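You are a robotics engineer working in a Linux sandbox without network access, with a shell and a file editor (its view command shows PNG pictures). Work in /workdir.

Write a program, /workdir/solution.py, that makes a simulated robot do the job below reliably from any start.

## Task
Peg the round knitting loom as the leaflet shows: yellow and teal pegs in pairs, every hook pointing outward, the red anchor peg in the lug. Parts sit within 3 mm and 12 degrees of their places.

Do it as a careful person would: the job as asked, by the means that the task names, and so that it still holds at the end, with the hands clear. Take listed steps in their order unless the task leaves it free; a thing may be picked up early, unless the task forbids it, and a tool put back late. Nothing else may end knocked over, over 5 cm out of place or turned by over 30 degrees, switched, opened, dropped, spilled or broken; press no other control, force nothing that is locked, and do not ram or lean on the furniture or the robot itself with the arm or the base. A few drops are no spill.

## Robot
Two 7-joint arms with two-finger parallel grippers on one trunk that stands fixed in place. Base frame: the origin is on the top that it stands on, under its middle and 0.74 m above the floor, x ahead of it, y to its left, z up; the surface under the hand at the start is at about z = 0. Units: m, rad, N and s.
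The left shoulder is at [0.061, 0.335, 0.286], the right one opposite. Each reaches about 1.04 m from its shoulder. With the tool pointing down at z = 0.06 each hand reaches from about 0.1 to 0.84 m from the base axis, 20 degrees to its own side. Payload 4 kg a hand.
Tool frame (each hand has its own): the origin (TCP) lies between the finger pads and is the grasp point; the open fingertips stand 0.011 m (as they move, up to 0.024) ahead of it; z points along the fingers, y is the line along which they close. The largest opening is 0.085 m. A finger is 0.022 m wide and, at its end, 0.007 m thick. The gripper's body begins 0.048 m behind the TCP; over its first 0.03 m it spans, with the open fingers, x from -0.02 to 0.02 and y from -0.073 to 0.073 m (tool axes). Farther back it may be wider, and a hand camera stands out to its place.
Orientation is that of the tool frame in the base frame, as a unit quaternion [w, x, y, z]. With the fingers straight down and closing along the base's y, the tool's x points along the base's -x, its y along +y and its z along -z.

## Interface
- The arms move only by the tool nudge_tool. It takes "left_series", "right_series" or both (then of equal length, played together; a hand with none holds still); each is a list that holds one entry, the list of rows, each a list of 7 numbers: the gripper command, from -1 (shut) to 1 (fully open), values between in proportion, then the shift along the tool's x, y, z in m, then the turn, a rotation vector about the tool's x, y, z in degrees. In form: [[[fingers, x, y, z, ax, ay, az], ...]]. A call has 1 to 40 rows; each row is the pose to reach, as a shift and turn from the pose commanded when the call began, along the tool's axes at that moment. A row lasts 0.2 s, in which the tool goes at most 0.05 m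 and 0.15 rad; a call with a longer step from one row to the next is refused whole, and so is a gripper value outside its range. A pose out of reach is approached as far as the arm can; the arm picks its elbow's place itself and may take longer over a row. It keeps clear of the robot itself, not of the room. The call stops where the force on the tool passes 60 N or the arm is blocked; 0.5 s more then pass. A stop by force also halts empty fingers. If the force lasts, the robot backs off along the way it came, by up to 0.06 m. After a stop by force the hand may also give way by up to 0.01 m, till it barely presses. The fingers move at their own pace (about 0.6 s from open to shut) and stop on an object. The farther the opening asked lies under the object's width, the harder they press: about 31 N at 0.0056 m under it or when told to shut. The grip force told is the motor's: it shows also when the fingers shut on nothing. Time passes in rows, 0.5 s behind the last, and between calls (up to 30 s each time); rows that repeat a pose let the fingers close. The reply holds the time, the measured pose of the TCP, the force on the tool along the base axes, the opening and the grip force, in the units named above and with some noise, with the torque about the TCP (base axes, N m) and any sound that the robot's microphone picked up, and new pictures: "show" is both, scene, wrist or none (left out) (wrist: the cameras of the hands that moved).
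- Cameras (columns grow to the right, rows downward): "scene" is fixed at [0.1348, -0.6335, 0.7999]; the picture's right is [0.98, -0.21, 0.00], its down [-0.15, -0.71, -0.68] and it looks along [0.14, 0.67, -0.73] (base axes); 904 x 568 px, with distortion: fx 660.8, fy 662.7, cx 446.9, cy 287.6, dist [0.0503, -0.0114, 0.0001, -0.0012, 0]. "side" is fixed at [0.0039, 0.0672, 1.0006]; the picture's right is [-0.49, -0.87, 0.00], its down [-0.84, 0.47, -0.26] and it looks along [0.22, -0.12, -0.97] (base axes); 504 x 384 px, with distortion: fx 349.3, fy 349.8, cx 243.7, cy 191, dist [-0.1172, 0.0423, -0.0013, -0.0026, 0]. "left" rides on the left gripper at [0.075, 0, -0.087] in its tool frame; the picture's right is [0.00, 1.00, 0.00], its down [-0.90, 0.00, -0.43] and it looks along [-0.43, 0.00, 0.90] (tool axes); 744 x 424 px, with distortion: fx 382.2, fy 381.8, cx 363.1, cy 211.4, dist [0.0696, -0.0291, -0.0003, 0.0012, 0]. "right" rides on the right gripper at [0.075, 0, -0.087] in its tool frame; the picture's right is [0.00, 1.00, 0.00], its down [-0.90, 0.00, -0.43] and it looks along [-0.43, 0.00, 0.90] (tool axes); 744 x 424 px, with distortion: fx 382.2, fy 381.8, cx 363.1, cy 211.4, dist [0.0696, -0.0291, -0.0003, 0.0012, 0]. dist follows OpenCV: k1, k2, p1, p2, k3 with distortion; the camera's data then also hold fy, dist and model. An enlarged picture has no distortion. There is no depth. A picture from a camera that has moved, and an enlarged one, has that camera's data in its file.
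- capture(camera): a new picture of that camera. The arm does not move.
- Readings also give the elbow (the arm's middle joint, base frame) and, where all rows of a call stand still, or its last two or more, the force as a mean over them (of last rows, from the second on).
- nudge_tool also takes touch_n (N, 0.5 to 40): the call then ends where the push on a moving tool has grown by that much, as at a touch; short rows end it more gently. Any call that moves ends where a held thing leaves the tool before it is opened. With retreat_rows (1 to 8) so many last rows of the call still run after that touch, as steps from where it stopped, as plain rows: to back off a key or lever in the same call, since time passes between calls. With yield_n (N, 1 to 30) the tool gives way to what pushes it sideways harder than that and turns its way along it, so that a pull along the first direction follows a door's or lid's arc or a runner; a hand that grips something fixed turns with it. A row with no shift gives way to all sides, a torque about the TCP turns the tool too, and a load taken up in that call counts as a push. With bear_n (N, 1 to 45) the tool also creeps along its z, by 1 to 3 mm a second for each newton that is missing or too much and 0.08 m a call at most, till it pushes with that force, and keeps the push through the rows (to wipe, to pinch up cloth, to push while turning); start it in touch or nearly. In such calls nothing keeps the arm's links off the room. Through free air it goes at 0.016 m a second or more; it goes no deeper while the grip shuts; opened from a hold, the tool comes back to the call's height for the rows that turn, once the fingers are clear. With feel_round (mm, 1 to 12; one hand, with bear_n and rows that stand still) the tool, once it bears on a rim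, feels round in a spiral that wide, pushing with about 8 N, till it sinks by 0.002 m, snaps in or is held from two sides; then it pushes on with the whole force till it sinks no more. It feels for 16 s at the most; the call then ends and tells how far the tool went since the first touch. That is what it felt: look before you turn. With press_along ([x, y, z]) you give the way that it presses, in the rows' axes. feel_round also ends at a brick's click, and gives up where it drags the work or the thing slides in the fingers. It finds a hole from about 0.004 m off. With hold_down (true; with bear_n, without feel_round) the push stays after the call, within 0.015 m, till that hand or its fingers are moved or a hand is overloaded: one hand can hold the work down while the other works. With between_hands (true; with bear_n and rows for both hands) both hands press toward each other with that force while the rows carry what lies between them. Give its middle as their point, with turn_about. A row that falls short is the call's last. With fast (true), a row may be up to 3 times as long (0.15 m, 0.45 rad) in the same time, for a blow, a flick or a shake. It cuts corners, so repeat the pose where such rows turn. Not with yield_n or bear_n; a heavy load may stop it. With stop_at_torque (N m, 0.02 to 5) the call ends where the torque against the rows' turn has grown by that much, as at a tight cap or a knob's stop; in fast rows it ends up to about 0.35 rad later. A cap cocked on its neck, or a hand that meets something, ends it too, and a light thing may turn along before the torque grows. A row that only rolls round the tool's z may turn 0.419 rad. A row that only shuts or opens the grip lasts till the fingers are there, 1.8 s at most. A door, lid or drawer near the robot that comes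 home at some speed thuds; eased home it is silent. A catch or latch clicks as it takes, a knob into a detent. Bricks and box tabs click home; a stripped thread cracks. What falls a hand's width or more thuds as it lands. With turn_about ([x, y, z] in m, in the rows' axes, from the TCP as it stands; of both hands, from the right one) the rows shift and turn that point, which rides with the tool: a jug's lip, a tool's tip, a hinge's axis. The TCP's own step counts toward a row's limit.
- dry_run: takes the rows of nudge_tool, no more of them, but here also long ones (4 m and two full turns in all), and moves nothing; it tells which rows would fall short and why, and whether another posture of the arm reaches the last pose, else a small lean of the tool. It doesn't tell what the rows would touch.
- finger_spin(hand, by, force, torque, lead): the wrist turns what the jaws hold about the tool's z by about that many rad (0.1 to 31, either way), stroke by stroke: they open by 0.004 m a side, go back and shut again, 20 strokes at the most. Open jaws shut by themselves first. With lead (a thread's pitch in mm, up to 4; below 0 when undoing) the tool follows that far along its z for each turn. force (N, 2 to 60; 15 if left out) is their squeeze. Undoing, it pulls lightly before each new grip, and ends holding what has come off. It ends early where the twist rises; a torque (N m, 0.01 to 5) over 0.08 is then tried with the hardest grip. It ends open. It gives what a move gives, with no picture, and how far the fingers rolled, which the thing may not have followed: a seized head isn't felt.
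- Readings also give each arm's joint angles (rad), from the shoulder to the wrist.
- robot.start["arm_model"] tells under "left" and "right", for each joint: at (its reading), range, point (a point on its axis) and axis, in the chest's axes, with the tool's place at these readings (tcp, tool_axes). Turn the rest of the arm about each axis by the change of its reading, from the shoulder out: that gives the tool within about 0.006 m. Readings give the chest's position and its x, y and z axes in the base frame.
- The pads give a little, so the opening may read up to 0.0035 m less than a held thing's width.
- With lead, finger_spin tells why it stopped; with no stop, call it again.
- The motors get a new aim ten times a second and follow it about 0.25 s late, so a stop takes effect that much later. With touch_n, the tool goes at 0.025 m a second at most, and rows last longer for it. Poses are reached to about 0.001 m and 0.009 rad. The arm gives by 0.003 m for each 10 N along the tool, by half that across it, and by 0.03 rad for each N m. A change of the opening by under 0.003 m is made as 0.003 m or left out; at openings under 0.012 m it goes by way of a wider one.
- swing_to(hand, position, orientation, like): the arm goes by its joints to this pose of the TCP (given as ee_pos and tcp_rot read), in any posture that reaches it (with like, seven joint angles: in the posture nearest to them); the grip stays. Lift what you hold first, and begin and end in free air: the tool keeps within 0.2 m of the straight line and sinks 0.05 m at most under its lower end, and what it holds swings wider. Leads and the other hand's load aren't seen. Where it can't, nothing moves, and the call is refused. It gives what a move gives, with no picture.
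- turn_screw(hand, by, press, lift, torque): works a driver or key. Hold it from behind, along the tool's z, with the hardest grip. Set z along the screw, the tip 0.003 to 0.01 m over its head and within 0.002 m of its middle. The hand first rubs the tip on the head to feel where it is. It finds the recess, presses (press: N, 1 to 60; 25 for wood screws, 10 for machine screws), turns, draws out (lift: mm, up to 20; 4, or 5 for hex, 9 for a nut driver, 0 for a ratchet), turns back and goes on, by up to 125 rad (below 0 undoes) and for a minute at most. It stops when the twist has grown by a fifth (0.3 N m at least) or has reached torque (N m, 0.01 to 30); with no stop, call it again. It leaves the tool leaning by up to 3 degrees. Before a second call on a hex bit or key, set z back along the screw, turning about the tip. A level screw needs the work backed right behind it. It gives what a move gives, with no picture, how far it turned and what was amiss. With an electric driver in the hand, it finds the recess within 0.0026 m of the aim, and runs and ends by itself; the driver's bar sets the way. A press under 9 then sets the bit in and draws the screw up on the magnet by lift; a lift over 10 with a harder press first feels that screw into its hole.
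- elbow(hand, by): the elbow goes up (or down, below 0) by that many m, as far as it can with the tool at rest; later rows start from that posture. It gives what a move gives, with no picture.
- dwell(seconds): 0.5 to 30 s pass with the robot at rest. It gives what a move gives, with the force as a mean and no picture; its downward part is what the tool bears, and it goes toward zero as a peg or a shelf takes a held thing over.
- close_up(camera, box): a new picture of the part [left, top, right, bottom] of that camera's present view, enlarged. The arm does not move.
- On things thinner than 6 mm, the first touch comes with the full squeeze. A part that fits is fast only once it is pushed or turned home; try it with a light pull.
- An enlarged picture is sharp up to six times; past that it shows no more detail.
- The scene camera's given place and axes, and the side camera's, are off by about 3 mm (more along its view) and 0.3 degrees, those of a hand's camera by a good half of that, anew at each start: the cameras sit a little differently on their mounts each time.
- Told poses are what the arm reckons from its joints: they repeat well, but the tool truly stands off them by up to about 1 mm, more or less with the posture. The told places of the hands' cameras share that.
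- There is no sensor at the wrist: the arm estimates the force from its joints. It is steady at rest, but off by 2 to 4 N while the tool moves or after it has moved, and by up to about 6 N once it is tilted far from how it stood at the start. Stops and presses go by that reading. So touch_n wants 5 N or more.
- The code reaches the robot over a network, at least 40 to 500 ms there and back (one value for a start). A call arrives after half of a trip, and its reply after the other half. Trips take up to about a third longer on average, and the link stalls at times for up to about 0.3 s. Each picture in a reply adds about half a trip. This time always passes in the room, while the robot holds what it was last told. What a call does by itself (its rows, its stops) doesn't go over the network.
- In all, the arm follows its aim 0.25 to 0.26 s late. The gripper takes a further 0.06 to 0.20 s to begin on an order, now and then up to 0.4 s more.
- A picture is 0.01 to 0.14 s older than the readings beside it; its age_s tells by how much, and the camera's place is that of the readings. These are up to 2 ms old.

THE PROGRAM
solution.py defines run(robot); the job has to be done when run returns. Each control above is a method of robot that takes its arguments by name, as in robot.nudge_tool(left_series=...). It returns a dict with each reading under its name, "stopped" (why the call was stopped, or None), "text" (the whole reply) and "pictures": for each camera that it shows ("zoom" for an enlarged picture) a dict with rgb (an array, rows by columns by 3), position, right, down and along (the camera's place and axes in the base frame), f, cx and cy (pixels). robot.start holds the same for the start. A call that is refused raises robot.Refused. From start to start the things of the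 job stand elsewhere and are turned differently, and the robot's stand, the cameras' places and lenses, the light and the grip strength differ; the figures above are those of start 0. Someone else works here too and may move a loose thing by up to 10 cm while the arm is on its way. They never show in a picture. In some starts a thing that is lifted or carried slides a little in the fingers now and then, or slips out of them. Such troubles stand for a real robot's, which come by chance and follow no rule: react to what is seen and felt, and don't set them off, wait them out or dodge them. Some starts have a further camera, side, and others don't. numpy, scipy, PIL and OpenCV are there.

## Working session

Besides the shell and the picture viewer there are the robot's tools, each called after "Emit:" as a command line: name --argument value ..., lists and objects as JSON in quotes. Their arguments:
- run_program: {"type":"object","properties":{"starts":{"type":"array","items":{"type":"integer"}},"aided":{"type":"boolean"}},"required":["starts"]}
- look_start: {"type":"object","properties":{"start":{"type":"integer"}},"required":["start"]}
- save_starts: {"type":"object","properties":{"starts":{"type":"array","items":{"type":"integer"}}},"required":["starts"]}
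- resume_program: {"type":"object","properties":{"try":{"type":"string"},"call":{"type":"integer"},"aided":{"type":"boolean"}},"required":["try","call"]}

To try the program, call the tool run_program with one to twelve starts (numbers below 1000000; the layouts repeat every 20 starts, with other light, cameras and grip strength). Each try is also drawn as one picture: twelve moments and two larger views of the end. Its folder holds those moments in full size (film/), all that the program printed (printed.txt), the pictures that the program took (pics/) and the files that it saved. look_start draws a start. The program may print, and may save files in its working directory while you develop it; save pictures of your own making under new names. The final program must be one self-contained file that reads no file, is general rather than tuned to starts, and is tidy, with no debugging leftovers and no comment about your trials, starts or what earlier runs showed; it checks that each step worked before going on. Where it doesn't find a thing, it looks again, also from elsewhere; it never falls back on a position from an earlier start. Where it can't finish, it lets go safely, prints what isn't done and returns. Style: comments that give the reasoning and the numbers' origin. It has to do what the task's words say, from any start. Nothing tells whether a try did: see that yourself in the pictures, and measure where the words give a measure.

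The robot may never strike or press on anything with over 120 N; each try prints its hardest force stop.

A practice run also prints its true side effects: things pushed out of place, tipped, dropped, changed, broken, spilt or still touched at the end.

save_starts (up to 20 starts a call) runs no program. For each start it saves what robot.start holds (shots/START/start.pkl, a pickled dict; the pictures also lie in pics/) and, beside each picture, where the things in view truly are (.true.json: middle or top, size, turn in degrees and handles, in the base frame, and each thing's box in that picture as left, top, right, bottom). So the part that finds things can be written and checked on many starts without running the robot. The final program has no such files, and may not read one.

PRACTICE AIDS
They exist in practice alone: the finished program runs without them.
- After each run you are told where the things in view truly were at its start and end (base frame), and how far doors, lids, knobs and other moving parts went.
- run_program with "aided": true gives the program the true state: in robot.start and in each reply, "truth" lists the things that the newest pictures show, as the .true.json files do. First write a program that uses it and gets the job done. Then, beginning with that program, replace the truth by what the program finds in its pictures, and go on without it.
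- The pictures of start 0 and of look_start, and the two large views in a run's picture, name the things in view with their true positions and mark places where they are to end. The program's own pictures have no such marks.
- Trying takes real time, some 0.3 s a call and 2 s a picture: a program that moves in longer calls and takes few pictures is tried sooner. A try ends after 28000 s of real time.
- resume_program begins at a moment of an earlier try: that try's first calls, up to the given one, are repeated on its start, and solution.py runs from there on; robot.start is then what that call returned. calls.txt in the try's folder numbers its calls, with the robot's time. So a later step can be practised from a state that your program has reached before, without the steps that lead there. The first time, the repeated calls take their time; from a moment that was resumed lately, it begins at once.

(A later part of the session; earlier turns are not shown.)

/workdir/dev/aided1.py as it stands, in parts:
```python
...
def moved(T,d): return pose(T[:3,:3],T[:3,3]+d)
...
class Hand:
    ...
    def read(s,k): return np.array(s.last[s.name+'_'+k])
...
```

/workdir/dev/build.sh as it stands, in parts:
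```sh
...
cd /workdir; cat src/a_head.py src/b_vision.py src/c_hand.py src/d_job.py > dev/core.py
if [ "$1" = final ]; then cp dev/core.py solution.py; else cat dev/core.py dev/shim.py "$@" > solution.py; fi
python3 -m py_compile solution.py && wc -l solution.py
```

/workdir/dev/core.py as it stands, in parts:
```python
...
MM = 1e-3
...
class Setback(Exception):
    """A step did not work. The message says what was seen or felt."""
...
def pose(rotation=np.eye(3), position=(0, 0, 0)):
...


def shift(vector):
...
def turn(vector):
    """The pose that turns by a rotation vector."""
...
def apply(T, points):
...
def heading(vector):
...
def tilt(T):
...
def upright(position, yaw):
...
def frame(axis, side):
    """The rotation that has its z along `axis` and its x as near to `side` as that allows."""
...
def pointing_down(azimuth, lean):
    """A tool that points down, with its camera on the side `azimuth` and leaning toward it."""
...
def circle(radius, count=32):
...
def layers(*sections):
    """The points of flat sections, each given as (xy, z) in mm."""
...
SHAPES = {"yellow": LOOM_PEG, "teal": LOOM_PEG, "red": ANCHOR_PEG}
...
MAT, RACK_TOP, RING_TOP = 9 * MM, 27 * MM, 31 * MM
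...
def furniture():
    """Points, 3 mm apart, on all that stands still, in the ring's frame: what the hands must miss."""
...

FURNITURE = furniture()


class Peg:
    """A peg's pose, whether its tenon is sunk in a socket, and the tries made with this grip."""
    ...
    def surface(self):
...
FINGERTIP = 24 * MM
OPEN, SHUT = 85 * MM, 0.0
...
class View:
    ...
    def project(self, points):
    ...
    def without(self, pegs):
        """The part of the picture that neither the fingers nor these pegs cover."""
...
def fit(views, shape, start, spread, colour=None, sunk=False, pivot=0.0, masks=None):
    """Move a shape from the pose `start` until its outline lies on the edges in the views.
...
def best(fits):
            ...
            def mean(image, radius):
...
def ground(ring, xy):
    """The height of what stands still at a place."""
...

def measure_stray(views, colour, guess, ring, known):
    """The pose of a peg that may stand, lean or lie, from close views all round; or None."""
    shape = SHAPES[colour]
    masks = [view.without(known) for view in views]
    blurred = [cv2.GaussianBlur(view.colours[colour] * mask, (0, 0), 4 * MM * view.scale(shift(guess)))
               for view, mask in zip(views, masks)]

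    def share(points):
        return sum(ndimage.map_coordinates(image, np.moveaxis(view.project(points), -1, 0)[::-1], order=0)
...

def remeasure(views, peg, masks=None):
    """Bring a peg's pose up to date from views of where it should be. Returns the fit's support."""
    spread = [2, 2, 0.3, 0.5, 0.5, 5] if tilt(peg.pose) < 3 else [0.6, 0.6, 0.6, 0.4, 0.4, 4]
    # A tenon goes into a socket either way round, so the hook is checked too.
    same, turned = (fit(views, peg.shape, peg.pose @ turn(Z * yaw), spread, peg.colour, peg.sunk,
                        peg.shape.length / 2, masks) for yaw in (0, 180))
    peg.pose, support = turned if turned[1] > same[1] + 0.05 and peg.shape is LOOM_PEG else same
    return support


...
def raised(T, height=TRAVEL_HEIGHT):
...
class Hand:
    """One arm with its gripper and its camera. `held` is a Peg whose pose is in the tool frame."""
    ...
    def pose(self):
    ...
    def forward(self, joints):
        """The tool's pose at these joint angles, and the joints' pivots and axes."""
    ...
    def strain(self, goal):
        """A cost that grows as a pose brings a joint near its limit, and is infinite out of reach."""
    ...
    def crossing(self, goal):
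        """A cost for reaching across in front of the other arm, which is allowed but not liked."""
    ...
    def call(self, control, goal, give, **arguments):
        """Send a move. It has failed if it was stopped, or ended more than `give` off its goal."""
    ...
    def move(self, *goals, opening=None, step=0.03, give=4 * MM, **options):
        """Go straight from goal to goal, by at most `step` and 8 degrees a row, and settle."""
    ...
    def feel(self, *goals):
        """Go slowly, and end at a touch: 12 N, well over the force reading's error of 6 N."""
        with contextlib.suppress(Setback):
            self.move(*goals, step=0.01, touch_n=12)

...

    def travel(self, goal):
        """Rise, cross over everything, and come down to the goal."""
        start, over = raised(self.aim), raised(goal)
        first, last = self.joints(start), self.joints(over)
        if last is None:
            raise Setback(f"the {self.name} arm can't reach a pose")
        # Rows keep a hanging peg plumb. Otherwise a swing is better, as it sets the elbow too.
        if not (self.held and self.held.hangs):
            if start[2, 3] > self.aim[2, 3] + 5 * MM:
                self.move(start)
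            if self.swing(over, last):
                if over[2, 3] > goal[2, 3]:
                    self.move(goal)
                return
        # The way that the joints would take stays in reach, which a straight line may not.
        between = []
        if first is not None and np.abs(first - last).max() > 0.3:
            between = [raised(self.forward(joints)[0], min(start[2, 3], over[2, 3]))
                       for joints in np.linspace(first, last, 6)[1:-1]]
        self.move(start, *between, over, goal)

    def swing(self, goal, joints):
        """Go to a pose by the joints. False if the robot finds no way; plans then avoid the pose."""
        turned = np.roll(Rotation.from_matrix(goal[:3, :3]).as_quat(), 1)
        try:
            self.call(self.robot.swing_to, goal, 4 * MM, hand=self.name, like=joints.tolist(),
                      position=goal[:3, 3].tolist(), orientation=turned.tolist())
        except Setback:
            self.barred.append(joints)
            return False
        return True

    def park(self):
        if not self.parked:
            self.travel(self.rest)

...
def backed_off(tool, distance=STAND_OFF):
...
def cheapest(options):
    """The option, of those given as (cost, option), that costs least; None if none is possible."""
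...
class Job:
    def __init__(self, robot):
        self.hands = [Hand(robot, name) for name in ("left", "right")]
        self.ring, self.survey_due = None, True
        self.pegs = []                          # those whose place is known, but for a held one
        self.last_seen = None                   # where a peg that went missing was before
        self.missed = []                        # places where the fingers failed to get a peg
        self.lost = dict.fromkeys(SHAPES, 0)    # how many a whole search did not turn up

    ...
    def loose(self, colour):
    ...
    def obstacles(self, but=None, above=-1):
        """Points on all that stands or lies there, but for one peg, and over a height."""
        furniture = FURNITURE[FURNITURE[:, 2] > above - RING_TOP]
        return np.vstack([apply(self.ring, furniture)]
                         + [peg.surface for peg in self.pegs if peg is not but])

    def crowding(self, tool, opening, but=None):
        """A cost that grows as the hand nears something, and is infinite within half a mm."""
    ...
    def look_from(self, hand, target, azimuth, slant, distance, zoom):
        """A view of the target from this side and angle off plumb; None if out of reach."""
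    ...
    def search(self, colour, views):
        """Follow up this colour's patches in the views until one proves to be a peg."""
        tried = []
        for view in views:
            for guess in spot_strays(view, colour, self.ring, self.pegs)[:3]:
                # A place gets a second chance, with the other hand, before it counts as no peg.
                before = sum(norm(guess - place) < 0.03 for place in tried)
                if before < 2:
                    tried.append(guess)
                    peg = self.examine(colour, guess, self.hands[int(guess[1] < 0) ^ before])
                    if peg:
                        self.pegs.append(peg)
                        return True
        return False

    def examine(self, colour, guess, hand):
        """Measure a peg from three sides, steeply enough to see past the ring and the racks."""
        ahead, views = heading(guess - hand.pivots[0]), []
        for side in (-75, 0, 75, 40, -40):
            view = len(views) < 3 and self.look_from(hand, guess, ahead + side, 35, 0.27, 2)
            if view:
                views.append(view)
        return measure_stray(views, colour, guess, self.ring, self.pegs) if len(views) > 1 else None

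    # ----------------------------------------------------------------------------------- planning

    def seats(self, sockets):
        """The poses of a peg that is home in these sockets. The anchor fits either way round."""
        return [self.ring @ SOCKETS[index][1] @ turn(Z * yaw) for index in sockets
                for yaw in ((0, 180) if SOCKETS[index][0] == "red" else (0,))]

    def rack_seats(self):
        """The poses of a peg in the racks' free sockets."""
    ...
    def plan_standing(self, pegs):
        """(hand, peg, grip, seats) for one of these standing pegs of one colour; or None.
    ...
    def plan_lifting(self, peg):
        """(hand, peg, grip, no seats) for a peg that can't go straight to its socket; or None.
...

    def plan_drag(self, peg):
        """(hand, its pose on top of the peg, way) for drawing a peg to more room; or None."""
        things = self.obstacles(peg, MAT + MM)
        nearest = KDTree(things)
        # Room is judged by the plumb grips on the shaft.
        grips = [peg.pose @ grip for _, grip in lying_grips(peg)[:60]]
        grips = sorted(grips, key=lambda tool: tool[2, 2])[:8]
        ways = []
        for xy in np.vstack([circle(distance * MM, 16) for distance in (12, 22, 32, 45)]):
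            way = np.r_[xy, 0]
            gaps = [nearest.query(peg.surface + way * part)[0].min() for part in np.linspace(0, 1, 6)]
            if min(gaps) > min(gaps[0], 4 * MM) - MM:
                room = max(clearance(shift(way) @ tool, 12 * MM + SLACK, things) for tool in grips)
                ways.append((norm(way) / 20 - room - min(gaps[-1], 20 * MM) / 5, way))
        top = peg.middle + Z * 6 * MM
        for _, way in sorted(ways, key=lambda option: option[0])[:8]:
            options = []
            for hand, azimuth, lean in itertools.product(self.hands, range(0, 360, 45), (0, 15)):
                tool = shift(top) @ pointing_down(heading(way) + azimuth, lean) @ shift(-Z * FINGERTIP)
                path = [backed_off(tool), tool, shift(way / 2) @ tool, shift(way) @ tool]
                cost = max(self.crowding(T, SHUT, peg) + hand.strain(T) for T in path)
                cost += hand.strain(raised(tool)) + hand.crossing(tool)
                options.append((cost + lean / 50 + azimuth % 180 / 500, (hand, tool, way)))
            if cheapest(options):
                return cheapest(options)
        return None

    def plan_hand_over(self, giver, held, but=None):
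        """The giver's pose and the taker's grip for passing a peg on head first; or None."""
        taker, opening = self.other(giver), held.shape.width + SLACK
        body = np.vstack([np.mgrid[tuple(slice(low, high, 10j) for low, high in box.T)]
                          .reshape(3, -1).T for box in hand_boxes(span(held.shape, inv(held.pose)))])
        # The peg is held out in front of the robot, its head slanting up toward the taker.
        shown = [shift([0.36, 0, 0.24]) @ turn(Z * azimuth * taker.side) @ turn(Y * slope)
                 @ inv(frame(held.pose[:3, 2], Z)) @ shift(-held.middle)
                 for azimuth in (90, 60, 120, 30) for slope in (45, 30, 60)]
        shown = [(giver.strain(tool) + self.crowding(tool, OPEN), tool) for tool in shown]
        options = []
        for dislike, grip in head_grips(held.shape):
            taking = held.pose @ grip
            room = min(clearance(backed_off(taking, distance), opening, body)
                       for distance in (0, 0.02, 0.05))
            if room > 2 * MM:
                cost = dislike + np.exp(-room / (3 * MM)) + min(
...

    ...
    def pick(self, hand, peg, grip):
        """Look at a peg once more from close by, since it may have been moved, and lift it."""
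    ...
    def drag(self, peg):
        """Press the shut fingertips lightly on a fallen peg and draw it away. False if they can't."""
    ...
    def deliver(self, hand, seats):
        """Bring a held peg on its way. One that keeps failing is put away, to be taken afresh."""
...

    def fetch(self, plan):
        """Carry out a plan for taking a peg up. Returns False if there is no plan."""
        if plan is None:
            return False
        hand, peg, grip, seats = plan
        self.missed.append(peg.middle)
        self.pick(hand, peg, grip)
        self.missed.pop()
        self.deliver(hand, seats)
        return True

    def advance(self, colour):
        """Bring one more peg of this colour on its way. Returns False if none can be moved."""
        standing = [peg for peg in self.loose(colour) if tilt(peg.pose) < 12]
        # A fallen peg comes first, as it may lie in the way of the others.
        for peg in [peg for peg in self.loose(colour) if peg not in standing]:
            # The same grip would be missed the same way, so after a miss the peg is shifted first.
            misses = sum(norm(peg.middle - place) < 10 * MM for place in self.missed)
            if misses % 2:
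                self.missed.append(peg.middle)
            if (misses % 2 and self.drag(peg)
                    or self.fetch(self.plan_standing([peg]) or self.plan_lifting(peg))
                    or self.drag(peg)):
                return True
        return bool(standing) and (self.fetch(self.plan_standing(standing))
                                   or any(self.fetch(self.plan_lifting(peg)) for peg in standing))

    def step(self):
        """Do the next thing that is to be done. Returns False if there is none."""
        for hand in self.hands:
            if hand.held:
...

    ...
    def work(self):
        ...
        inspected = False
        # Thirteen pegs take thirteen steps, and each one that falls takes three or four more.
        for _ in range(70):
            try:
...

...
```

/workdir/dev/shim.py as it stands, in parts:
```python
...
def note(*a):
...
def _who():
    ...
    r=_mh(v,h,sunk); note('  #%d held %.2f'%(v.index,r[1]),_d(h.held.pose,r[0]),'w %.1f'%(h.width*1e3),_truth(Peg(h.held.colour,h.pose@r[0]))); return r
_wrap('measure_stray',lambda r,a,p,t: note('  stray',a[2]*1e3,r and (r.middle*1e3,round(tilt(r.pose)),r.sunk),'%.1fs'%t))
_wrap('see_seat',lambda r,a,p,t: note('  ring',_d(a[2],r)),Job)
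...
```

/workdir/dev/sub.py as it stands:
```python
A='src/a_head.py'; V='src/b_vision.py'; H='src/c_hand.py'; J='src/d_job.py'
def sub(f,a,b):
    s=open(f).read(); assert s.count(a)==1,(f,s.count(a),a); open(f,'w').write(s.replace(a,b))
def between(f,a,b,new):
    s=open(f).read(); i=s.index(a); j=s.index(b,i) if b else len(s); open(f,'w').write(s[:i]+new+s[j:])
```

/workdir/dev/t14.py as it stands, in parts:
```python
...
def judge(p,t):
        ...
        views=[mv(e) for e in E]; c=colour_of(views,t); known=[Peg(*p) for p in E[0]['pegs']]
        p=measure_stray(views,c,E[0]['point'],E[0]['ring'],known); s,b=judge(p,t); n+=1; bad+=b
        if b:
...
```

View /workdir/pics/a.jpg

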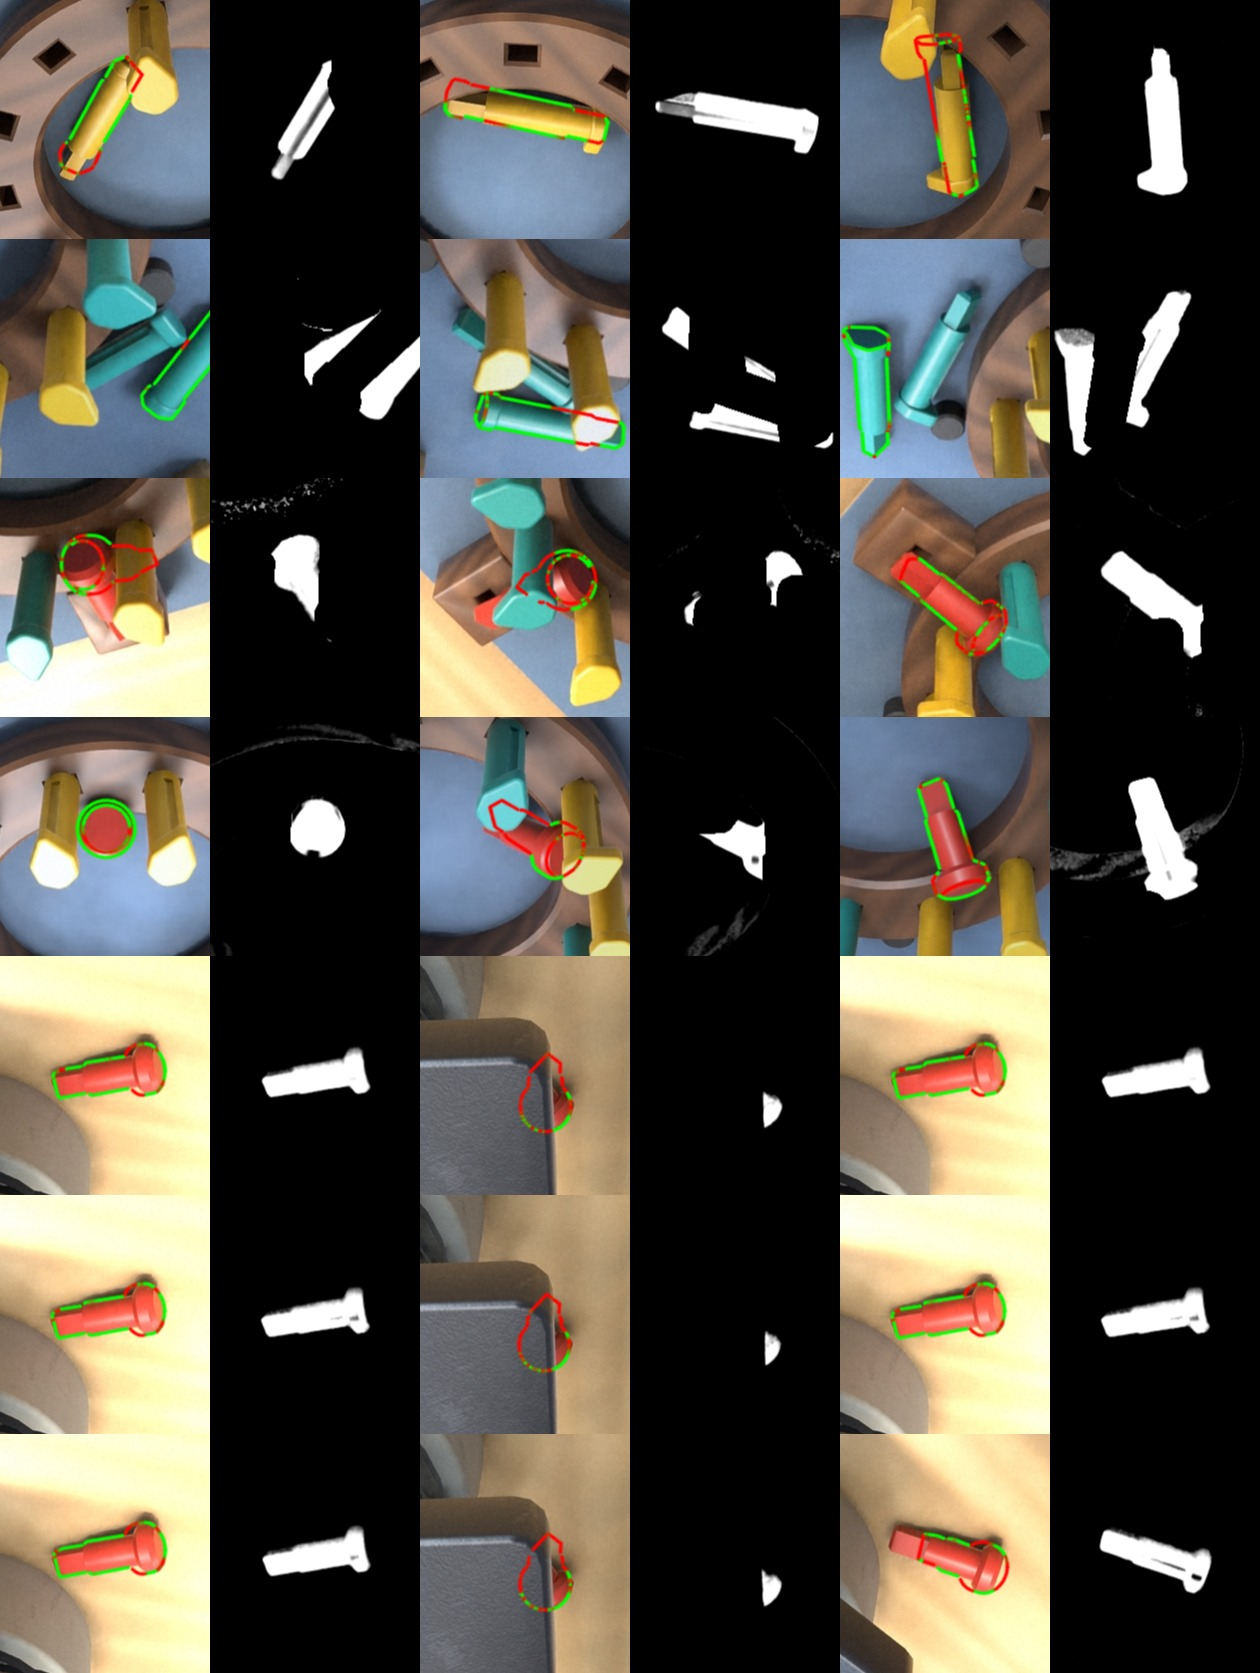

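```bash
cd /workdir && cat > /tmp/e.py <<'EOF'
exec(open('dev/sub.py').read())
between(V,"def measure_stray(","def remeasure(",'''def likely_axes(views, masks, colour, guess):
    """(middle, axis) that suit a peg's colour best: if it stands, if it leans and if it lies."""
    length, scales = SHAPES[colour].length, [view.scale(shift(guess)) for view in views]
    # Above zero in the colour, below zero outside it, and zero where a picture can't tell.
    images = [cv2.GaussianBlur((view.colours[colour] - 0.5) * mask, (0, 0), 3 * MM * scale)
              for view, mask, scale in zip(views, masks, scales)]

    def at(image, uv):
        return ndimage.map_coordinates(image, np.moveaxis(uv, -1, 0)[::-1], order=0)

    middles = np.mgrid[-50:51:2.5, -50:51:2.5, 4:60:2.5].reshape(3, -1).T * MM + guess * [1, 1, 0]
    depth = sum(at(image, view.project(middles)) for view, image in zip(views, images))
    middles = middles[np.argsort(-depth)[:800]]
    for slopes in ((10, 20, 30), (40, 50, 60), (70, 80, 90)):
        axes = np.array([(turn(Z * azimuth) @ turn(Y * slope))[:3, 2]
                         for slope in slopes for azimuth in range(0, 360, 10)])
        score = 0
        for view, image, scale in zip(views, images, scales):
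            # The colour has to lie along the axis, and neither 12 mm beside it nor past its ends.
            low, high = (view.project(middles[:, None] + end * length * axes) for end in (-0.45, 0.45))
            line = np.linspace(low, high, 5)
            on = (high - low) / (norm(high - low, axis=2, keepdims=True) + 1e-6) * 12 * MM * scale
            aside = on[..., ::-1] * [1, -1]
            around = np.concatenate([line + aside, line - aside, [low - on, high + on] * 3])
            score = score + at(image, line).mean(0) - at(image, around).mean(0)
        # No part of the peg is under the table.
        score[middles[:, None, 2] < 0.5 * length * axes[:, 2]] = -np.inf
        which, way = np.unravel_index(score.argmax(), score.shape)
        yield middles[which], axes[way]


def measure_stray(views, colour, guess, ring, known):
    """A peg that may stand, lean or lie, from close views all round, and the fit's support."""
    shape, found = SHAPES[colour], []
    masks, half = [view.without(known) for view in views], shape.length / 2
    standing, *others = likely_axes(views, masks, colour, guess)
    for (middle, axis), sense, roll in itertools.product([standing, *others], (1, -1), range(0, 360, 60)):
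        start = shift(middle) @ frame(sense * axis, Z) @ turn(Z * roll) @ shift(-Z * half)
        T, support = fit(views, shape, start, [3, 3, 5, 8, 8, 25], colour, False, half, masks)
        found.append((Peg(colour, T), support))
    # A peg that stands is known to be plumb and on the ground or in a socket, which is surer.
    xy = standing[0][:2]
    top = ground(ring, xy)
    sunk = bool(top > MAT + MM)
    for yaw in range(0, 360, 30):
        start = upright(np.r_[xy, top - sunk * shape.TENON], yaw)
        T, support = fit(views, shape, start, [3, 3, 0.5, 0.2, 0.2, 15], colour, sunk, masks=masks)
        found.append((Peg(colour, T, sunk), support + 0.08))
    peg = best(found)[0]
    return peg, remeasure(views, peg, masks)


''')
between(J,"    def examine(self, colour, guess, hand):","    # ----------------------------------------------------------------------------------- planning",'''    def examine(self, colour, guess, hand):
        """The peg at a place, or None. If part of it is hidden, it is also seen from more above."""
        ahead, views, peg, support = heading(guess - hand.pivots[0]), [], None, 0
        for slant, sides in ((35, (-75, 0, 75)), (15, (110, 20, -70))):
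            more = (self.look_from(hand, guess, ahead + side, slant, 0.27, 2) for side in sides)
            views += filter(None, more)
            if len(views) > 1:
                peg, support = measure_stray(views, colour, guess, self.ring, self.pegs)
                if support > 0.8:
                    break
        return peg if support > 0.5 else None

''')
between(J,"    def plan_drag(self, peg):","    def plan_hand_over(",'''    def plan_drag(self, peg):
        """(hand, its pose on top of the peg, way) for drawing a peg to more room; or None."""
        things, ways = self.obstacles(peg, MAT + MM), []
        axis = apply(peg.pose, np.linspace(0 * Z, peg.shape.length * Z, 12))
        nearest = KDTree(things)
        for xy in np.vstack([circle(distance * MM, 16) for distance in (15, 25, 35, 50)]):
            way = np.r_[xy, 0]
            gaps = nearest.query(np.linspace(axis, axis + way, 12))[0].min(1)
            if gaps.min() > min(gaps[0], 8 * MM) - MM:
                # The hand widens by about 0.6 mm for each mm of height, so tall things count more.
                room = (norm((things - peg.middle - way)[:, :2], axis=1) - 0.6 * things[:, 2]).min()
                ways.append((norm(way) / 20 - room, way))
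        under = norm((peg.surface - peg.middle)[:, :2], axis=1) < 11 * MM
        top = np.r_[peg.middle[:2], peg.surface[under, 2].max()]
        for _, way in sorted(ways, key=lambda option: option[0])[:12]:
            options = []
            for hand, azimuth, lean in itertools.product(self.hands, range(0, 360, 45), (0, 15, 30)):
                tool = shift(top) @ pointing_down(heading(way) + azimuth, lean) @ shift(-Z * FINGERTIP)
                path = [backed_off(tool), tool, shift(way / 2) @ tool, shift(way) @ tool]
                cost = max(self.crowding(T, SHUT, peg) + hand.strain(T) for T in path)
                cost += hand.strain(raised(tool)) + hand.crossing(tool)
                # A plumb fingertip, drawn along its width, stays on a rolling peg longest.
                options.append((cost + lean / 50 + azimuth % 180 / 500, (hand, tool, way)))
            if cheapest(options):
                return cheapest(options)
        return None

''')
sub(J,'''        furniture = FURNITURE[FURNITURE[:, 2] > above - RING_TOP]
        return np.vstack([apply(self.ring, furniture)]
''','''        furniture = FURNITURE[FURNITURE[:, 2] > above - RING_TOP]
        return np.vstack([apply(self.ring, furniture), TRUNK]
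''')
sub(A,"FURNITURE = furniture()\n","FURNITURE = furniture()\n# The robot's own trunk, in the base frame: it keeps a plumb hand 0.1 m from the base axis.\nTRUNK = layers(*[(circle(50, 24), z) for z in range(15, 500, 10)])\n")
between(J,"    def fetch(self, plan):","    def step(self):",'''    def fetch(self, plan):
        """Carry out a plan for taking a peg up. Returns False if there is no plan."""
        if plan is None:
            return False
        hand, peg, grip, seats = plan
        self.pick(hand, peg, grip)
        self.deliver(hand, seats)
        return True

    def retrieve(self, peg):
        """Go for a peg that is in no socket. Returns False if nothing can be done about it."""
        tries = sum(norm(peg.middle - place) < 10 * MM for place in self.tried)
        if tries >= 6:
            return False
        self.tried.append(peg.middle)
        # The same grip would keep failing in the same way, so every third try shifts the peg.
        return (tries % 3 == 2 and self.drag(peg)
                or self.fetch(self.plan_standing([peg]) or self.plan_lifting(peg))
                or self.drag(peg))

    def advance(self, colour):
        """Bring one more peg of this colour on its way. Returns False if none can be moved."""
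        racked = [peg for peg in self.loose(colour) if peg.sunk]
        # A fallen peg comes first, as it may lie in the way of the others.
        return (any(self.retrieve(peg) for peg in self.loose(colour) if not peg.sunk)
                or racked and self.fetch(self.plan_standing(racked))
                or any(self.fetch(self.plan_lifting(peg)) for peg in racked))

''')
sub(J,"        self.missed = []                        # places where the fingers failed to get a peg\n","        self.tried = []                         # where loose pegs were gone for since the last was set\n")
sub(J,"        self.pegs.append(peg)\n\n    def release","        self.pegs.append(peg)\n        self.tried = []\n\n    def release")
sub(J,"""        # Thirteen pegs take thirteen steps, and each one that falls takes three or four more.
        for _ in range(70):""","""        # Thirteen pegs take thirteen steps, and each one that falls takes three to ten more.
        for _ in range(80):""")
sub(H,"self.move(*goals, step=0.01, touch_n=12)","self.move(*goals, step=0.01, give=15 * MM, touch_n=12)")
between(H,"    def travel(self, goal):","    def park(self):",'''    def travel(self, goal):
        """Rise, cross over everything, and come down to the goal."""
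        start, over = raised(self.aim), raised(goal)
        first, last = self.joints(start), self.joints(over)
        if last is None:
            raise Setback(f"the {self.name} arm can't reach a pose")
        if self.held and self.held.hangs and first is not None:
            # Rows keep a peg plumb on its way. Those that the joints would take stay in reach.
            between = [raised(self.forward(joints)[0], min(start[2, 3], over[2, 3]))
                       for joints in np.linspace(first, last, 6)[1:-1]]
            self.move(start, *(between if np.abs(first - last).max() > 0.3 else []), over, goal)
            return
        if start[2, 3] > self.aim[2, 3] + 5 * MM:
            self.move(start)
        try:
            self.swing(over, last)
        except Setback:
            # The robot finds no way for some long swings, but does for each half of them.
            halfway = (self.reply[self.name + "_joint angles"] + last) / 2
            self.barred.append(last)
            self.swing(raised(self.forward(halfway)[0]), halfway)
            self.swing(over, last)
            self.barred.pop()
        if over[2, 3] > goal[2, 3]:
            self.move(goal)

    def swing(self, goal, joints):
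        """Go to a pose by the joints. Unlike rows, this sets the elbow, so it stays off the room."""
        turned = np.roll(Rotation.from_matrix(goal[:3, :3]).as_quat(), 1)
        self.call(self.robot.swing_to, goal, 4 * MM, hand=self.name, like=joints.tolist(),
                  position=goal[:3, 3].tolist(), orientation=turned.tolist())

''')
s=open('dev/shim.py').read()
import re
s=re.sub(r"_wrap\('swing'.*\n","""_sw=Hand.swing
def _sw2(self,g,j):
    try: _sw(self,g,j)
    except Setback as e: note('## no swing',self.name,g[:3,3]*1e3,g[:3,2],self.pose[:3,3]*1e3,_who(),str(e)[:60]); raise
Hand.swing=_sw2
""",s)
s=s.replace("r and (r.middle*1e3,round(tilt(r.pose)),r.sunk)","(r[0].middle*1e3,round(tilt(r[0].pose)),r[0].sunk,round(r[1],2))")
open('dev/shim.py','w').write(s)
sub('dev/t14.py',"p=measure_stray(views,c,E[0]['point'],E[0]['ring'],known); s,b=judge(p,t);","p,su=measure_stray(views,c,E[0]['point'],E[0]['ring'],known); s,b=judge(p,t); s+=' sup %.2f'%su; b|=su<0.7;")
EOF
python3 /tmp/e.py; timeout 570 python3 dev/t14.py red
```

```text
012_start13 14 red [379.  -5.  30.] d 1.4 tilt 0/0 sup 0.64 3
018_start18 116 red [ 62. -44.   7.] d 14.6 tilt 128/81 sup 0.53 2
018_start18 119 red [ 62. -44.   7.] d 13.5 tilt 124/81 sup 0.59 2
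018_start18 122 red [ 62. -44.   7.] d 2.1 tilt 74/81 sup 0.56 3
018_start18 126 red [ 62. -44.   7.] d 2.0 tilt 72/81 sup 0.57 3
018_start18 131 red [ 62. -44.   7.] d 1.7 tilt 71/81 sup 0.54 3
018_start18 139 red [ 70. -43.   8.] d 10.6 tilt 120/83 sup 0.64 3
018_start18 147 red [ 77. -44.   7.] d 1.4 tilt 88/82 sup 0.68 3
018_start18 156 red [ 77. -44.   7.] d 0.7 tilt 95/82 sup 0.72 3
42 cases 9 bad 3.3s each
```

```bash
cd /workdir; wc -l src/*.py dev/*.py; cat dev/build.sh; cat src/a_head.py
```

```text
   339 src/a_head.py
   355 src/b_vision.py
   188 src/c_hand.py
   641 src/d_job.py
   169 dev/aided1.py
    92 dev/base.py
    21 dev/chk.py
    32 dev/col.py
  1502 dev/core.py
    25 dev/fit.py
    28 dev/fitpeg.py
    59 dev/fitring.py
    17 dev/hook_drop.py
    14 dev/hook_late.py
    12 dev/hook_resume.py
  1468 dev/last_hook_solution.py
    92 dev/motion.py
    45 dev/off.py
    18 dev/sheet.py
    76 dev/shim.py
     8 dev/show.py
    46 dev/sil.py
    34 dev/state.py
     5 dev/sub.py
    17 dev/t1.py
    23 dev/t10.py
     9 dev/t11.py
    11 dev/t12.py
    10 dev/t13.py
    46 dev/t14.py
    18 dev/t2.py
    25 dev/t3.py
    16 dev/t4.py
    45 dev/t5.py
    35 dev/t6.py
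    15 dev/t7.py
    10 dev/t8.py
     9 dev/t9.py
  5575 total
#!/bin/sh
cd /workdir; cat src/a_head.py src/b_vision.py src/c_hand.py src/d_job.py > dev/core.py
if [ "$1" = final ]; then cp dev/core.py solution.py; else cat dev/core.py dev/shim.py "$@" > solution.py; fi
python3 -m py_compile solution.py && wc -l solution.py
"""Peg the round knitting loom: six yellow pegs, six teal pegs, then the red anchor peg.

Everything is found with the two hand cameras. The parts' shapes are known, so a pose is measured
by fitting a shape's outline to the edges in a picture. A peg is taken by its head, measured in
the fingers in the same picture as its socket, and let go only once it is felt and seen to be home.
A peg that has fallen is lifted by its shaft and handed, head first, to the other hand.

Poses are 4 x 4 matrices in the base frame. Lengths are in m unless they are scaled by MM, and
angles are in degrees unless they are joint angles.
"""
import contextlib
import itertools

import cv2
import numpy as np
from numpy.linalg import inv, norm
from scipy import ndimage
from scipy.optimize import linear_sum_assignment
from scipy.spatial import KDTree
from scipy.spatial.transform import Rotation

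MM = 1e-3
X, Y, Z = np.eye(3)


class Setback(Exception):
    """A step did not work. The message says what was seen or felt."""


# ---------------------------------------------------------------------------------------- geometry

def pose(rotation=np.eye(3), position=(0, 0, 0)):
    T = np.eye(4)
    T[:3, :3], T[:3, 3] = rotation, position
    return T


def shift(vector):
    return pose(position=vector)


def turn(vector):
    """The pose that turns by a rotation vector."""
    return pose(Rotation.from_rotvec(vector, degrees=True).as_matrix())


def turn_of(T):
    return Rotation.from_matrix(T[:3, :3]).as_rotvec(degrees=True)


def apply(T, points):
    return points @ T[:3, :3].T + T[:3, 3]


def heading(vector):
    return np.degrees(np.arctan2(vector[1], vector[0]))


def tilt(T):
    return np.degrees(np.arccos(np.clip(T[2, 2], -1, 1)))


def upright(position, yaw):
    return shift(position) @ turn(Z * yaw)


def frame(axis, side):
    """The rotation that has its z along `axis` and its x as near to `side` as that allows."""
    axis, across = axis / norm(axis), np.cross(axis, side) / norm(np.cross(axis, side))
    return pose(np.c_[np.cross(across, axis), across, axis])


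def pointing_down(azimuth, lean):
    """A tool that points down, with its camera on the side `azimuth` and leaning toward it."""
    return turn(Z * azimuth) @ turn(Y * lean) @ turn(X * 180)


def ramp(value, low, high):
    return np.clip((value - low) / (high - low), 0, 1)


def circle(radius, count=32):
    angles = np.arange(count) * 2 * np.pi / count
    return radius * np.c_[np.cos(angles), np.sin(angles)]


def rectangle(half_x, half_y):
    return np.array([[1, 1], [-1, 1], [-1, -1], [1, -1]]) * [half_x, half_y]


def layers(*sections):
    """The points of flat sections, each given as (xy, z) in mm."""
    return np.vstack([np.c_[xy, np.full(len(xy), z)] for xy, z in sections]) * MM


# ----------------------------------------------------------------------------------------- the kit
# All sizes were measured on the parts themselves, in enlarged pictures from several sides.

class Hull:
    """A convex piece's outline in a picture: points 0.7 mm apart, and their outward normals there."""

    def __init__(self, view, T, piece):
        uv = view.project(apply(T, piece))
        order = cv2.convexHull(uv.astype(np.float32), returnPoints=False).ravel()
        order = np.r_[order, order[0]]
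        sides = np.diff(uv[order], axis=0)
        way = np.r_[0, np.cumsum(norm(sides, axis=1))]
        at = np.arange(0.01, way[-1], 0.7 * MM * view.scale(T))
        self.outward = sides[:, ::-1] * [1, -1] / norm(sides, axis=1)[:, None]
        self.offsets = (self.outward * uv[order[1:]]).sum(1)
        self.points = np.c_[tuple(np.interp(at, way, column) for column in piece[order].T)]
        self.normals = self.outward[np.searchsorted(way, at) - 1]

    def distance(self, uv):
        """How many pixels these points lie outside the outline; below 0 inside it."""
        return (uv @ self.outward.T - self.offsets).max(1)


class PegShape:
    """A peg as three convex pieces: tenon, shaft and head.

    Its frame lies at the tenon's tip, with z along the shaft and x across the tenon's thin side,
    which is the way that a hook points.
    """
    TENON = 14 * MM

    def __init__(self, *head):
        self.pieces = [layers((rectangle(1.5, 3.2), 0), (rectangle(2.8, 4.5), 1.3),
                              (rectangle(2.8, 4.5), 15)),
                       layers((circle(5.95), 14), (circle(5.95), head[0][1] + 1)),
                       layers(*head)]
        self.top, self.length = layers(head[-1]), head[-1][1] * MM
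        self.width = 2 * self.pieces[2][:, 1].max()
        shaft = layers(*[(circle(6, 12), z) for z in np.arange(14, head[0][1], 3)])
        self.surface = np.vstack([self.pieces[0], shaft, self.pieces[2]])

    def outline(self, view, T, sunk):
        """Points on the peg's visible edges (in its frame), and their outward normals in the picture.

        These are the silhouette and the near border of the top face, which tells the hook's way and
        the peg's slant. A peg that is `sunk` in a socket shows no tenon.
        """
        *hulls, top = (Hull(view, T, piece) for piece in self.pieces[sunk:] + [self.top])
        edges = []
        for hull in hulls:
            uv = view.project(apply(T, hull.points))
            shown = np.all([other.distance(uv) > 1 for other in hulls if other is not hull], axis=0)
            edges.append((hull.points[shown], hull.normals[shown]))
        if apply(inv(T), view.camera[:3, 3])[2] > self.length + 20 * MM:
            inside = hulls[-1].distance(view.project(apply(T, top.points))) < -MM * view.scale(T)
            edges.append((top.points[inside], top.normals[inside]))
        return [np.vstack(part) for part in zip(*edges)]


HOOK = np.array([[11.65, 0.6], [10.95, 1.5], [3.15, 6.45], [1.75, 6.65], [-3.05, 6.2],
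                 [-4.5, 5.5], [-7.55, 0.8]])
HOOK = np.vstack([HOOK, HOOK * [1, -1]])
LOOM_PEG = PegShape((HOOK, 53.2), (HOOK, 57.4), (HOOK * 0.94, 58))
ANCHOR_PEG = PegShape((circle(5.95), 32.9), (circle(9.47), 36.1), (circle(9.47), 40.15),
                      (circle(7.75), 42))

# The leaflet's steps 2, 3 and 4, in their order.
SHAPES = {"yellow": LOOM_PEG, "teal": LOOM_PEG, "red": ANCHOR_PEG}

# The ring's frame lies in the middle of its top face, with the lug on -x. The leaflet's view from
# above shows, anticlockwise from the lug, two yellow pegs and two teal ones, three times over.
# Each place is the pose of a peg that is home, with its hook outward.
SOCKETS = [(("yellow", "teal")[k // 2 % 2],
            turn(Z * (195 + 30 * k)) @ shift([64 * MM, 0, -PegShape.TENON])) for k in range(12)]
SOCKETS.append(("red", turn(Z * 180) @ shift([92 * MM, 0, -PegShape.TENON])))

# Heights over the table: the board's mat, the racks' tops and the ring's top.
MAT, RACK_TOP, RING_TOP = 9 * MM, 27 * MM, 31 * MM
RING_OUTER, RING_INNER = 78, 50
BOARD_END = 410 * MM
# The board has two racks of three sockets on either side of the ring.
RACK_SOCKETS = [shift([x * MM, side * y * MM, RACK_TOP - RING_TOP - PegShape.TENON])
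                for x in (0, -70) for y in (175, 220, 265) for side in (1, -1)]


class RingShape:
    """The ring's edges: both borders of the chamfers on its two rims and round its sockets."""

    def __init__(self):
        points, downhill = [], []
        for radius, z, sense in ((RING_OUTER - 2, 0, 1), (RING_OUTER, -2, 1),
                                 (RING_INNER + 2, 0, -1), (RING_INNER, -2, -1)):
            points.append(layers((circle(radius, 120), z)))
            downhill.append(layers((circle(sense / MM, 120), 0)))
        walls = [([s, t], [-s, 0]) for s in (-1, 1) for t in (-0.6, -0.2, 0.2, 0.6)]
        walls += [([t, s], [0, -s]) for s in (-1, 1) for t in (-0.5, 0, 0.5)]
        spots, inward = np.array(walls).transpose(1, 0, 2)
        for (_, socket), (chamfer, z) in itertools.product(SOCKETS, ((1.35, 14), (0, 12.5))):
            points.append(apply(socket, layers((spots * [3.02, 4.7] - inward * chamfer, z))))
            downhill.append(layers((inward / MM, 0)) @ socket[:3, :3].T)
        self.points, self.downhill = np.vstack(points), np.vstack(downhill)

    def outline(self, view, T, sunk):
        """The edge points that can be seen, and the edges' normals in the picture."""
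        sight = apply(inv(T), view.camera[:3, 3]) - self.points
        # The chamfers slope at about 45 degrees, so their lower borders hide from flatter views.
        shown = (self.points[:, 2] > -MM) | ((sight * self.downhill).sum(1) > -0.6 * sight[:, 2])
        points, along = self.points[shown], np.cross(Z, self.downhill[shown])
        side = view.project(apply(T, points + along * MM)) - view.project(apply(T, points))
        return points, side[:, ::-1] * [1, -1] / norm(side, axis=1)[:, None]


RING = RingShape()


def furniture():
    """Points, 3 mm apart, on all that stands still, in the ring's frame: what the hands must miss."""
    def slab(x, y, half_x, half_y):
        xs, ys = (np.linspace(-half, half, int(half / 1.5) + 1) for half in (half_x, half_y))
        return np.array(list(itertools.product(x + xs, y + ys)))

    ring = [circle(radius, 160) for radius in np.linspace(RING_INNER, RING_OUTER, 10)]
    lug, board, holder = slab(-92, 0, 14, 14), slab(45, 0, 160, BOARD_END / MM), slab(70, -175, 13, 18)
    racks = [slab(x, y, 13, 66) for x in (0, -70) for y in (-220, 220)]
    posts = [circle(6.5, 12) + middle for middle in rectangle(43, 74.5)]
    parts = [(board, MAT / MM)]
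    for blocks, top in ((ring + [lug], RING_TOP), (racks + posts + [holder], RACK_TOP)):
        parts += itertools.product(blocks, top / MM - np.array([0, 6, 12]))
    # The leaflet leans back on its stand, behind the board.
    across = np.arange(-230, 231, 10)
    parts += [(np.c_[np.full(len(across), 222 + 0.7 * z), across], z) for z in range(0, 275, 10)]
    return layers(*parts) - Z * RING_TOP


FURNITURE = furniture()
# The robot's own trunk, in the base frame: it keeps a plumb hand 0.1 m from the base axis.
TRUNK = layers(*[(circle(50, 24), z) for z in range(15, 500, 10)])


class Peg:
    """A peg's pose, whether its tenon is sunk in a socket, and the tries made with this grip."""

    def __init__(self, colour, T, sunk=False):
        self.colour, self.shape, self.pose, self.sunk = colour, SHAPES[colour], T, sunk
        self.tries = 0

    @property
    def middle(self):
        return apply(self.pose, Z * self.shape.length / 2)

    @property
    def surface(self):
        return apply(self.pose, self.shape.surface)

    @property
    def hangs(self):
        """Whether a held peg hangs from the fingers by its head, so that it can go in a socket."""
        return self.pose[2, 2] < -0.5 and self.middle[2] > self.shape.length / 2 - 12 * MM


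# ---------------------------------------------------------------------------------------- the hand

# The hand camera in the tool frame, as the robot's description gives it.
CAMERA_SLANT = 25.5
MOUNT = shift([0.075, 0, -0.087]) @ turn(Y * -CAMERA_SLANT) @ turn(Z * 90)
FINGERTIP = 24 * MM


OPEN, SHUT = 85 * MM, 0.0


def finger_boxes(opening):
    """The two fingers as boxes (low corner, high corner) in the tool frame.

    The sizes are from pictures that one hand took of the other. As the fingers open fully, their
    tips draw back by 13 mm, and their slanting links spread to 73 mm a side.
    """
    gap, share = opening / 2 / MM, opening / OPEN
    boxes = [[[-11, gap, -14], [11, gap + 7, 24]],          # pad
             [[-7.5, gap, -14], [7.5, gap + 13.5, 18]],     # the pad's back
             [[-14, gap, -19], [14, gap + 20, -11]]]        # knuckle
    boxes += [[[-14, gap, back], [14, side + (73 - side) * share, front]] for side, back, front in
              ((35, -30, -19), (42, -40, -30), (50, -50, -40), (62, -78, -50))]
    finger = (np.array(boxes) - Z * 13 * share ** 2) * MM
    return np.vstack([finger, np.sort(finger * [1, -1, 1], axis=1)])


def hand_boxes(opening):
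    body = [[[-20, -30, -78], [20, 30, -45]],        # palm
            [[-55, -43, -330], [43, 43, -78]],       # housing and wrist
            [[0, -16, -118], [100, 16, -78]],        # camera
            [[0, -48, -165], [80, 48, -135]]]        # the wrist's vision module
    return np.vstack([finger_boxes(opening), np.array(body) * MM])


def corners(boxes):
    """The eight corners of each box."""
    return boxes[:, list(itertools.product((0, 1), repeat=3)), [0, 1, 2]]


def clearance(tool, opening, points):
    """The room between the hand at this pose and the nearest of the points, up to 10 mm."""
    local, room = apply(inv(tool), points), 10 * MM
    local = local[(np.abs(local[:, 0]) < 0.11) & (np.abs(local[:, 1]) < 0.085)]
    for low, high in hand_boxes(opening):
        near = local[(local[:, 2] > low[2] - room) & (local[:, 2] < high[2] + room)]
        room = np.maximum(low - near, near - high).max(1).min(initial=room)
    return room


def head_grips(shape):
    """(dislike, tool pose in the peg's frame) for the grips on a peg's head, the best ones first.

    The camera is best on the side away from the hook: it then rides over the middle of the ring.
    Leaning toward it lets it see the tenon well, and lets an arm reach close to its own base.
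    A hook has to be taken by its flat sides, but the anchor's round head from any side.
    """
    twists = (0, 20, -20, 45, -45, 90) if shape is ANCHOR_PEG else (0,)
    return [(0.01 * rise + 0.003 * (25 - lean) + 0.005 * abs(twist),
             shift(Z * (shape.length + rise * MM)) @ pointing_down(azimuth + twist, lean))
            for twist, azimuth, rise, lean in
            itertools.product(twists, (180, 0), (0, 5, 10), (25, 12, 0))]


def lying_grips(peg):
    """(dislike, tool pose in the peg's frame) for the grips on a lying peg, the best ones first.

    The fingertips pass the axis by a few mm only, since the mat lies just 6 mm under it. Plumb
    grips on the shaft's lower end are best: they leave the head free for the other hand.
    """
    level = inv(pose(peg.pose[:3, :3])) @ frame(peg.pose[:3, 2], -Z)
    length, grips = peg.shape.length / MM, []
    for along, flip, past, pitch, roll in itertools.product(
            np.arange(10, length - 5, 6), (0, 180), (4.5, 3), range(-40, 41, 20), range(-30, 31, 15)):
        dislike = abs(along - length + 42) / 30 + (pitch ** 2 + roll ** 2) / 2000 + (4.5 - past) / 10
        grips.append((dislike, shift(Z * along * MM) @ level @ turn(Z * roll) @ turn(Y * (90 + pitch))
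                      @ turn(Z * flip) @ shift(Z * (past * MM - FINGERTIP))))
    # From end to end the fingers need no room beside the peg, so they get one from along a wall.
    tips = finger_boxes(peg.shape.length)[0, 1, 2]
    for flip, aside, roll in itertools.product((90, -90), (0, 5, -5), (0, 15, -15)):
        grips.append((1 + abs(aside) / 20 + abs(roll) / 50,
                      shift(Z * peg.shape.length / 2) @ level @ turn(Z * roll) @ turn(Y * 90)
                      @ turn(Z * flip) @ shift([aside * MM, 0, 4 * MM - tips])))
    return sorted(grips, key=lambda grip: grip[0])
```

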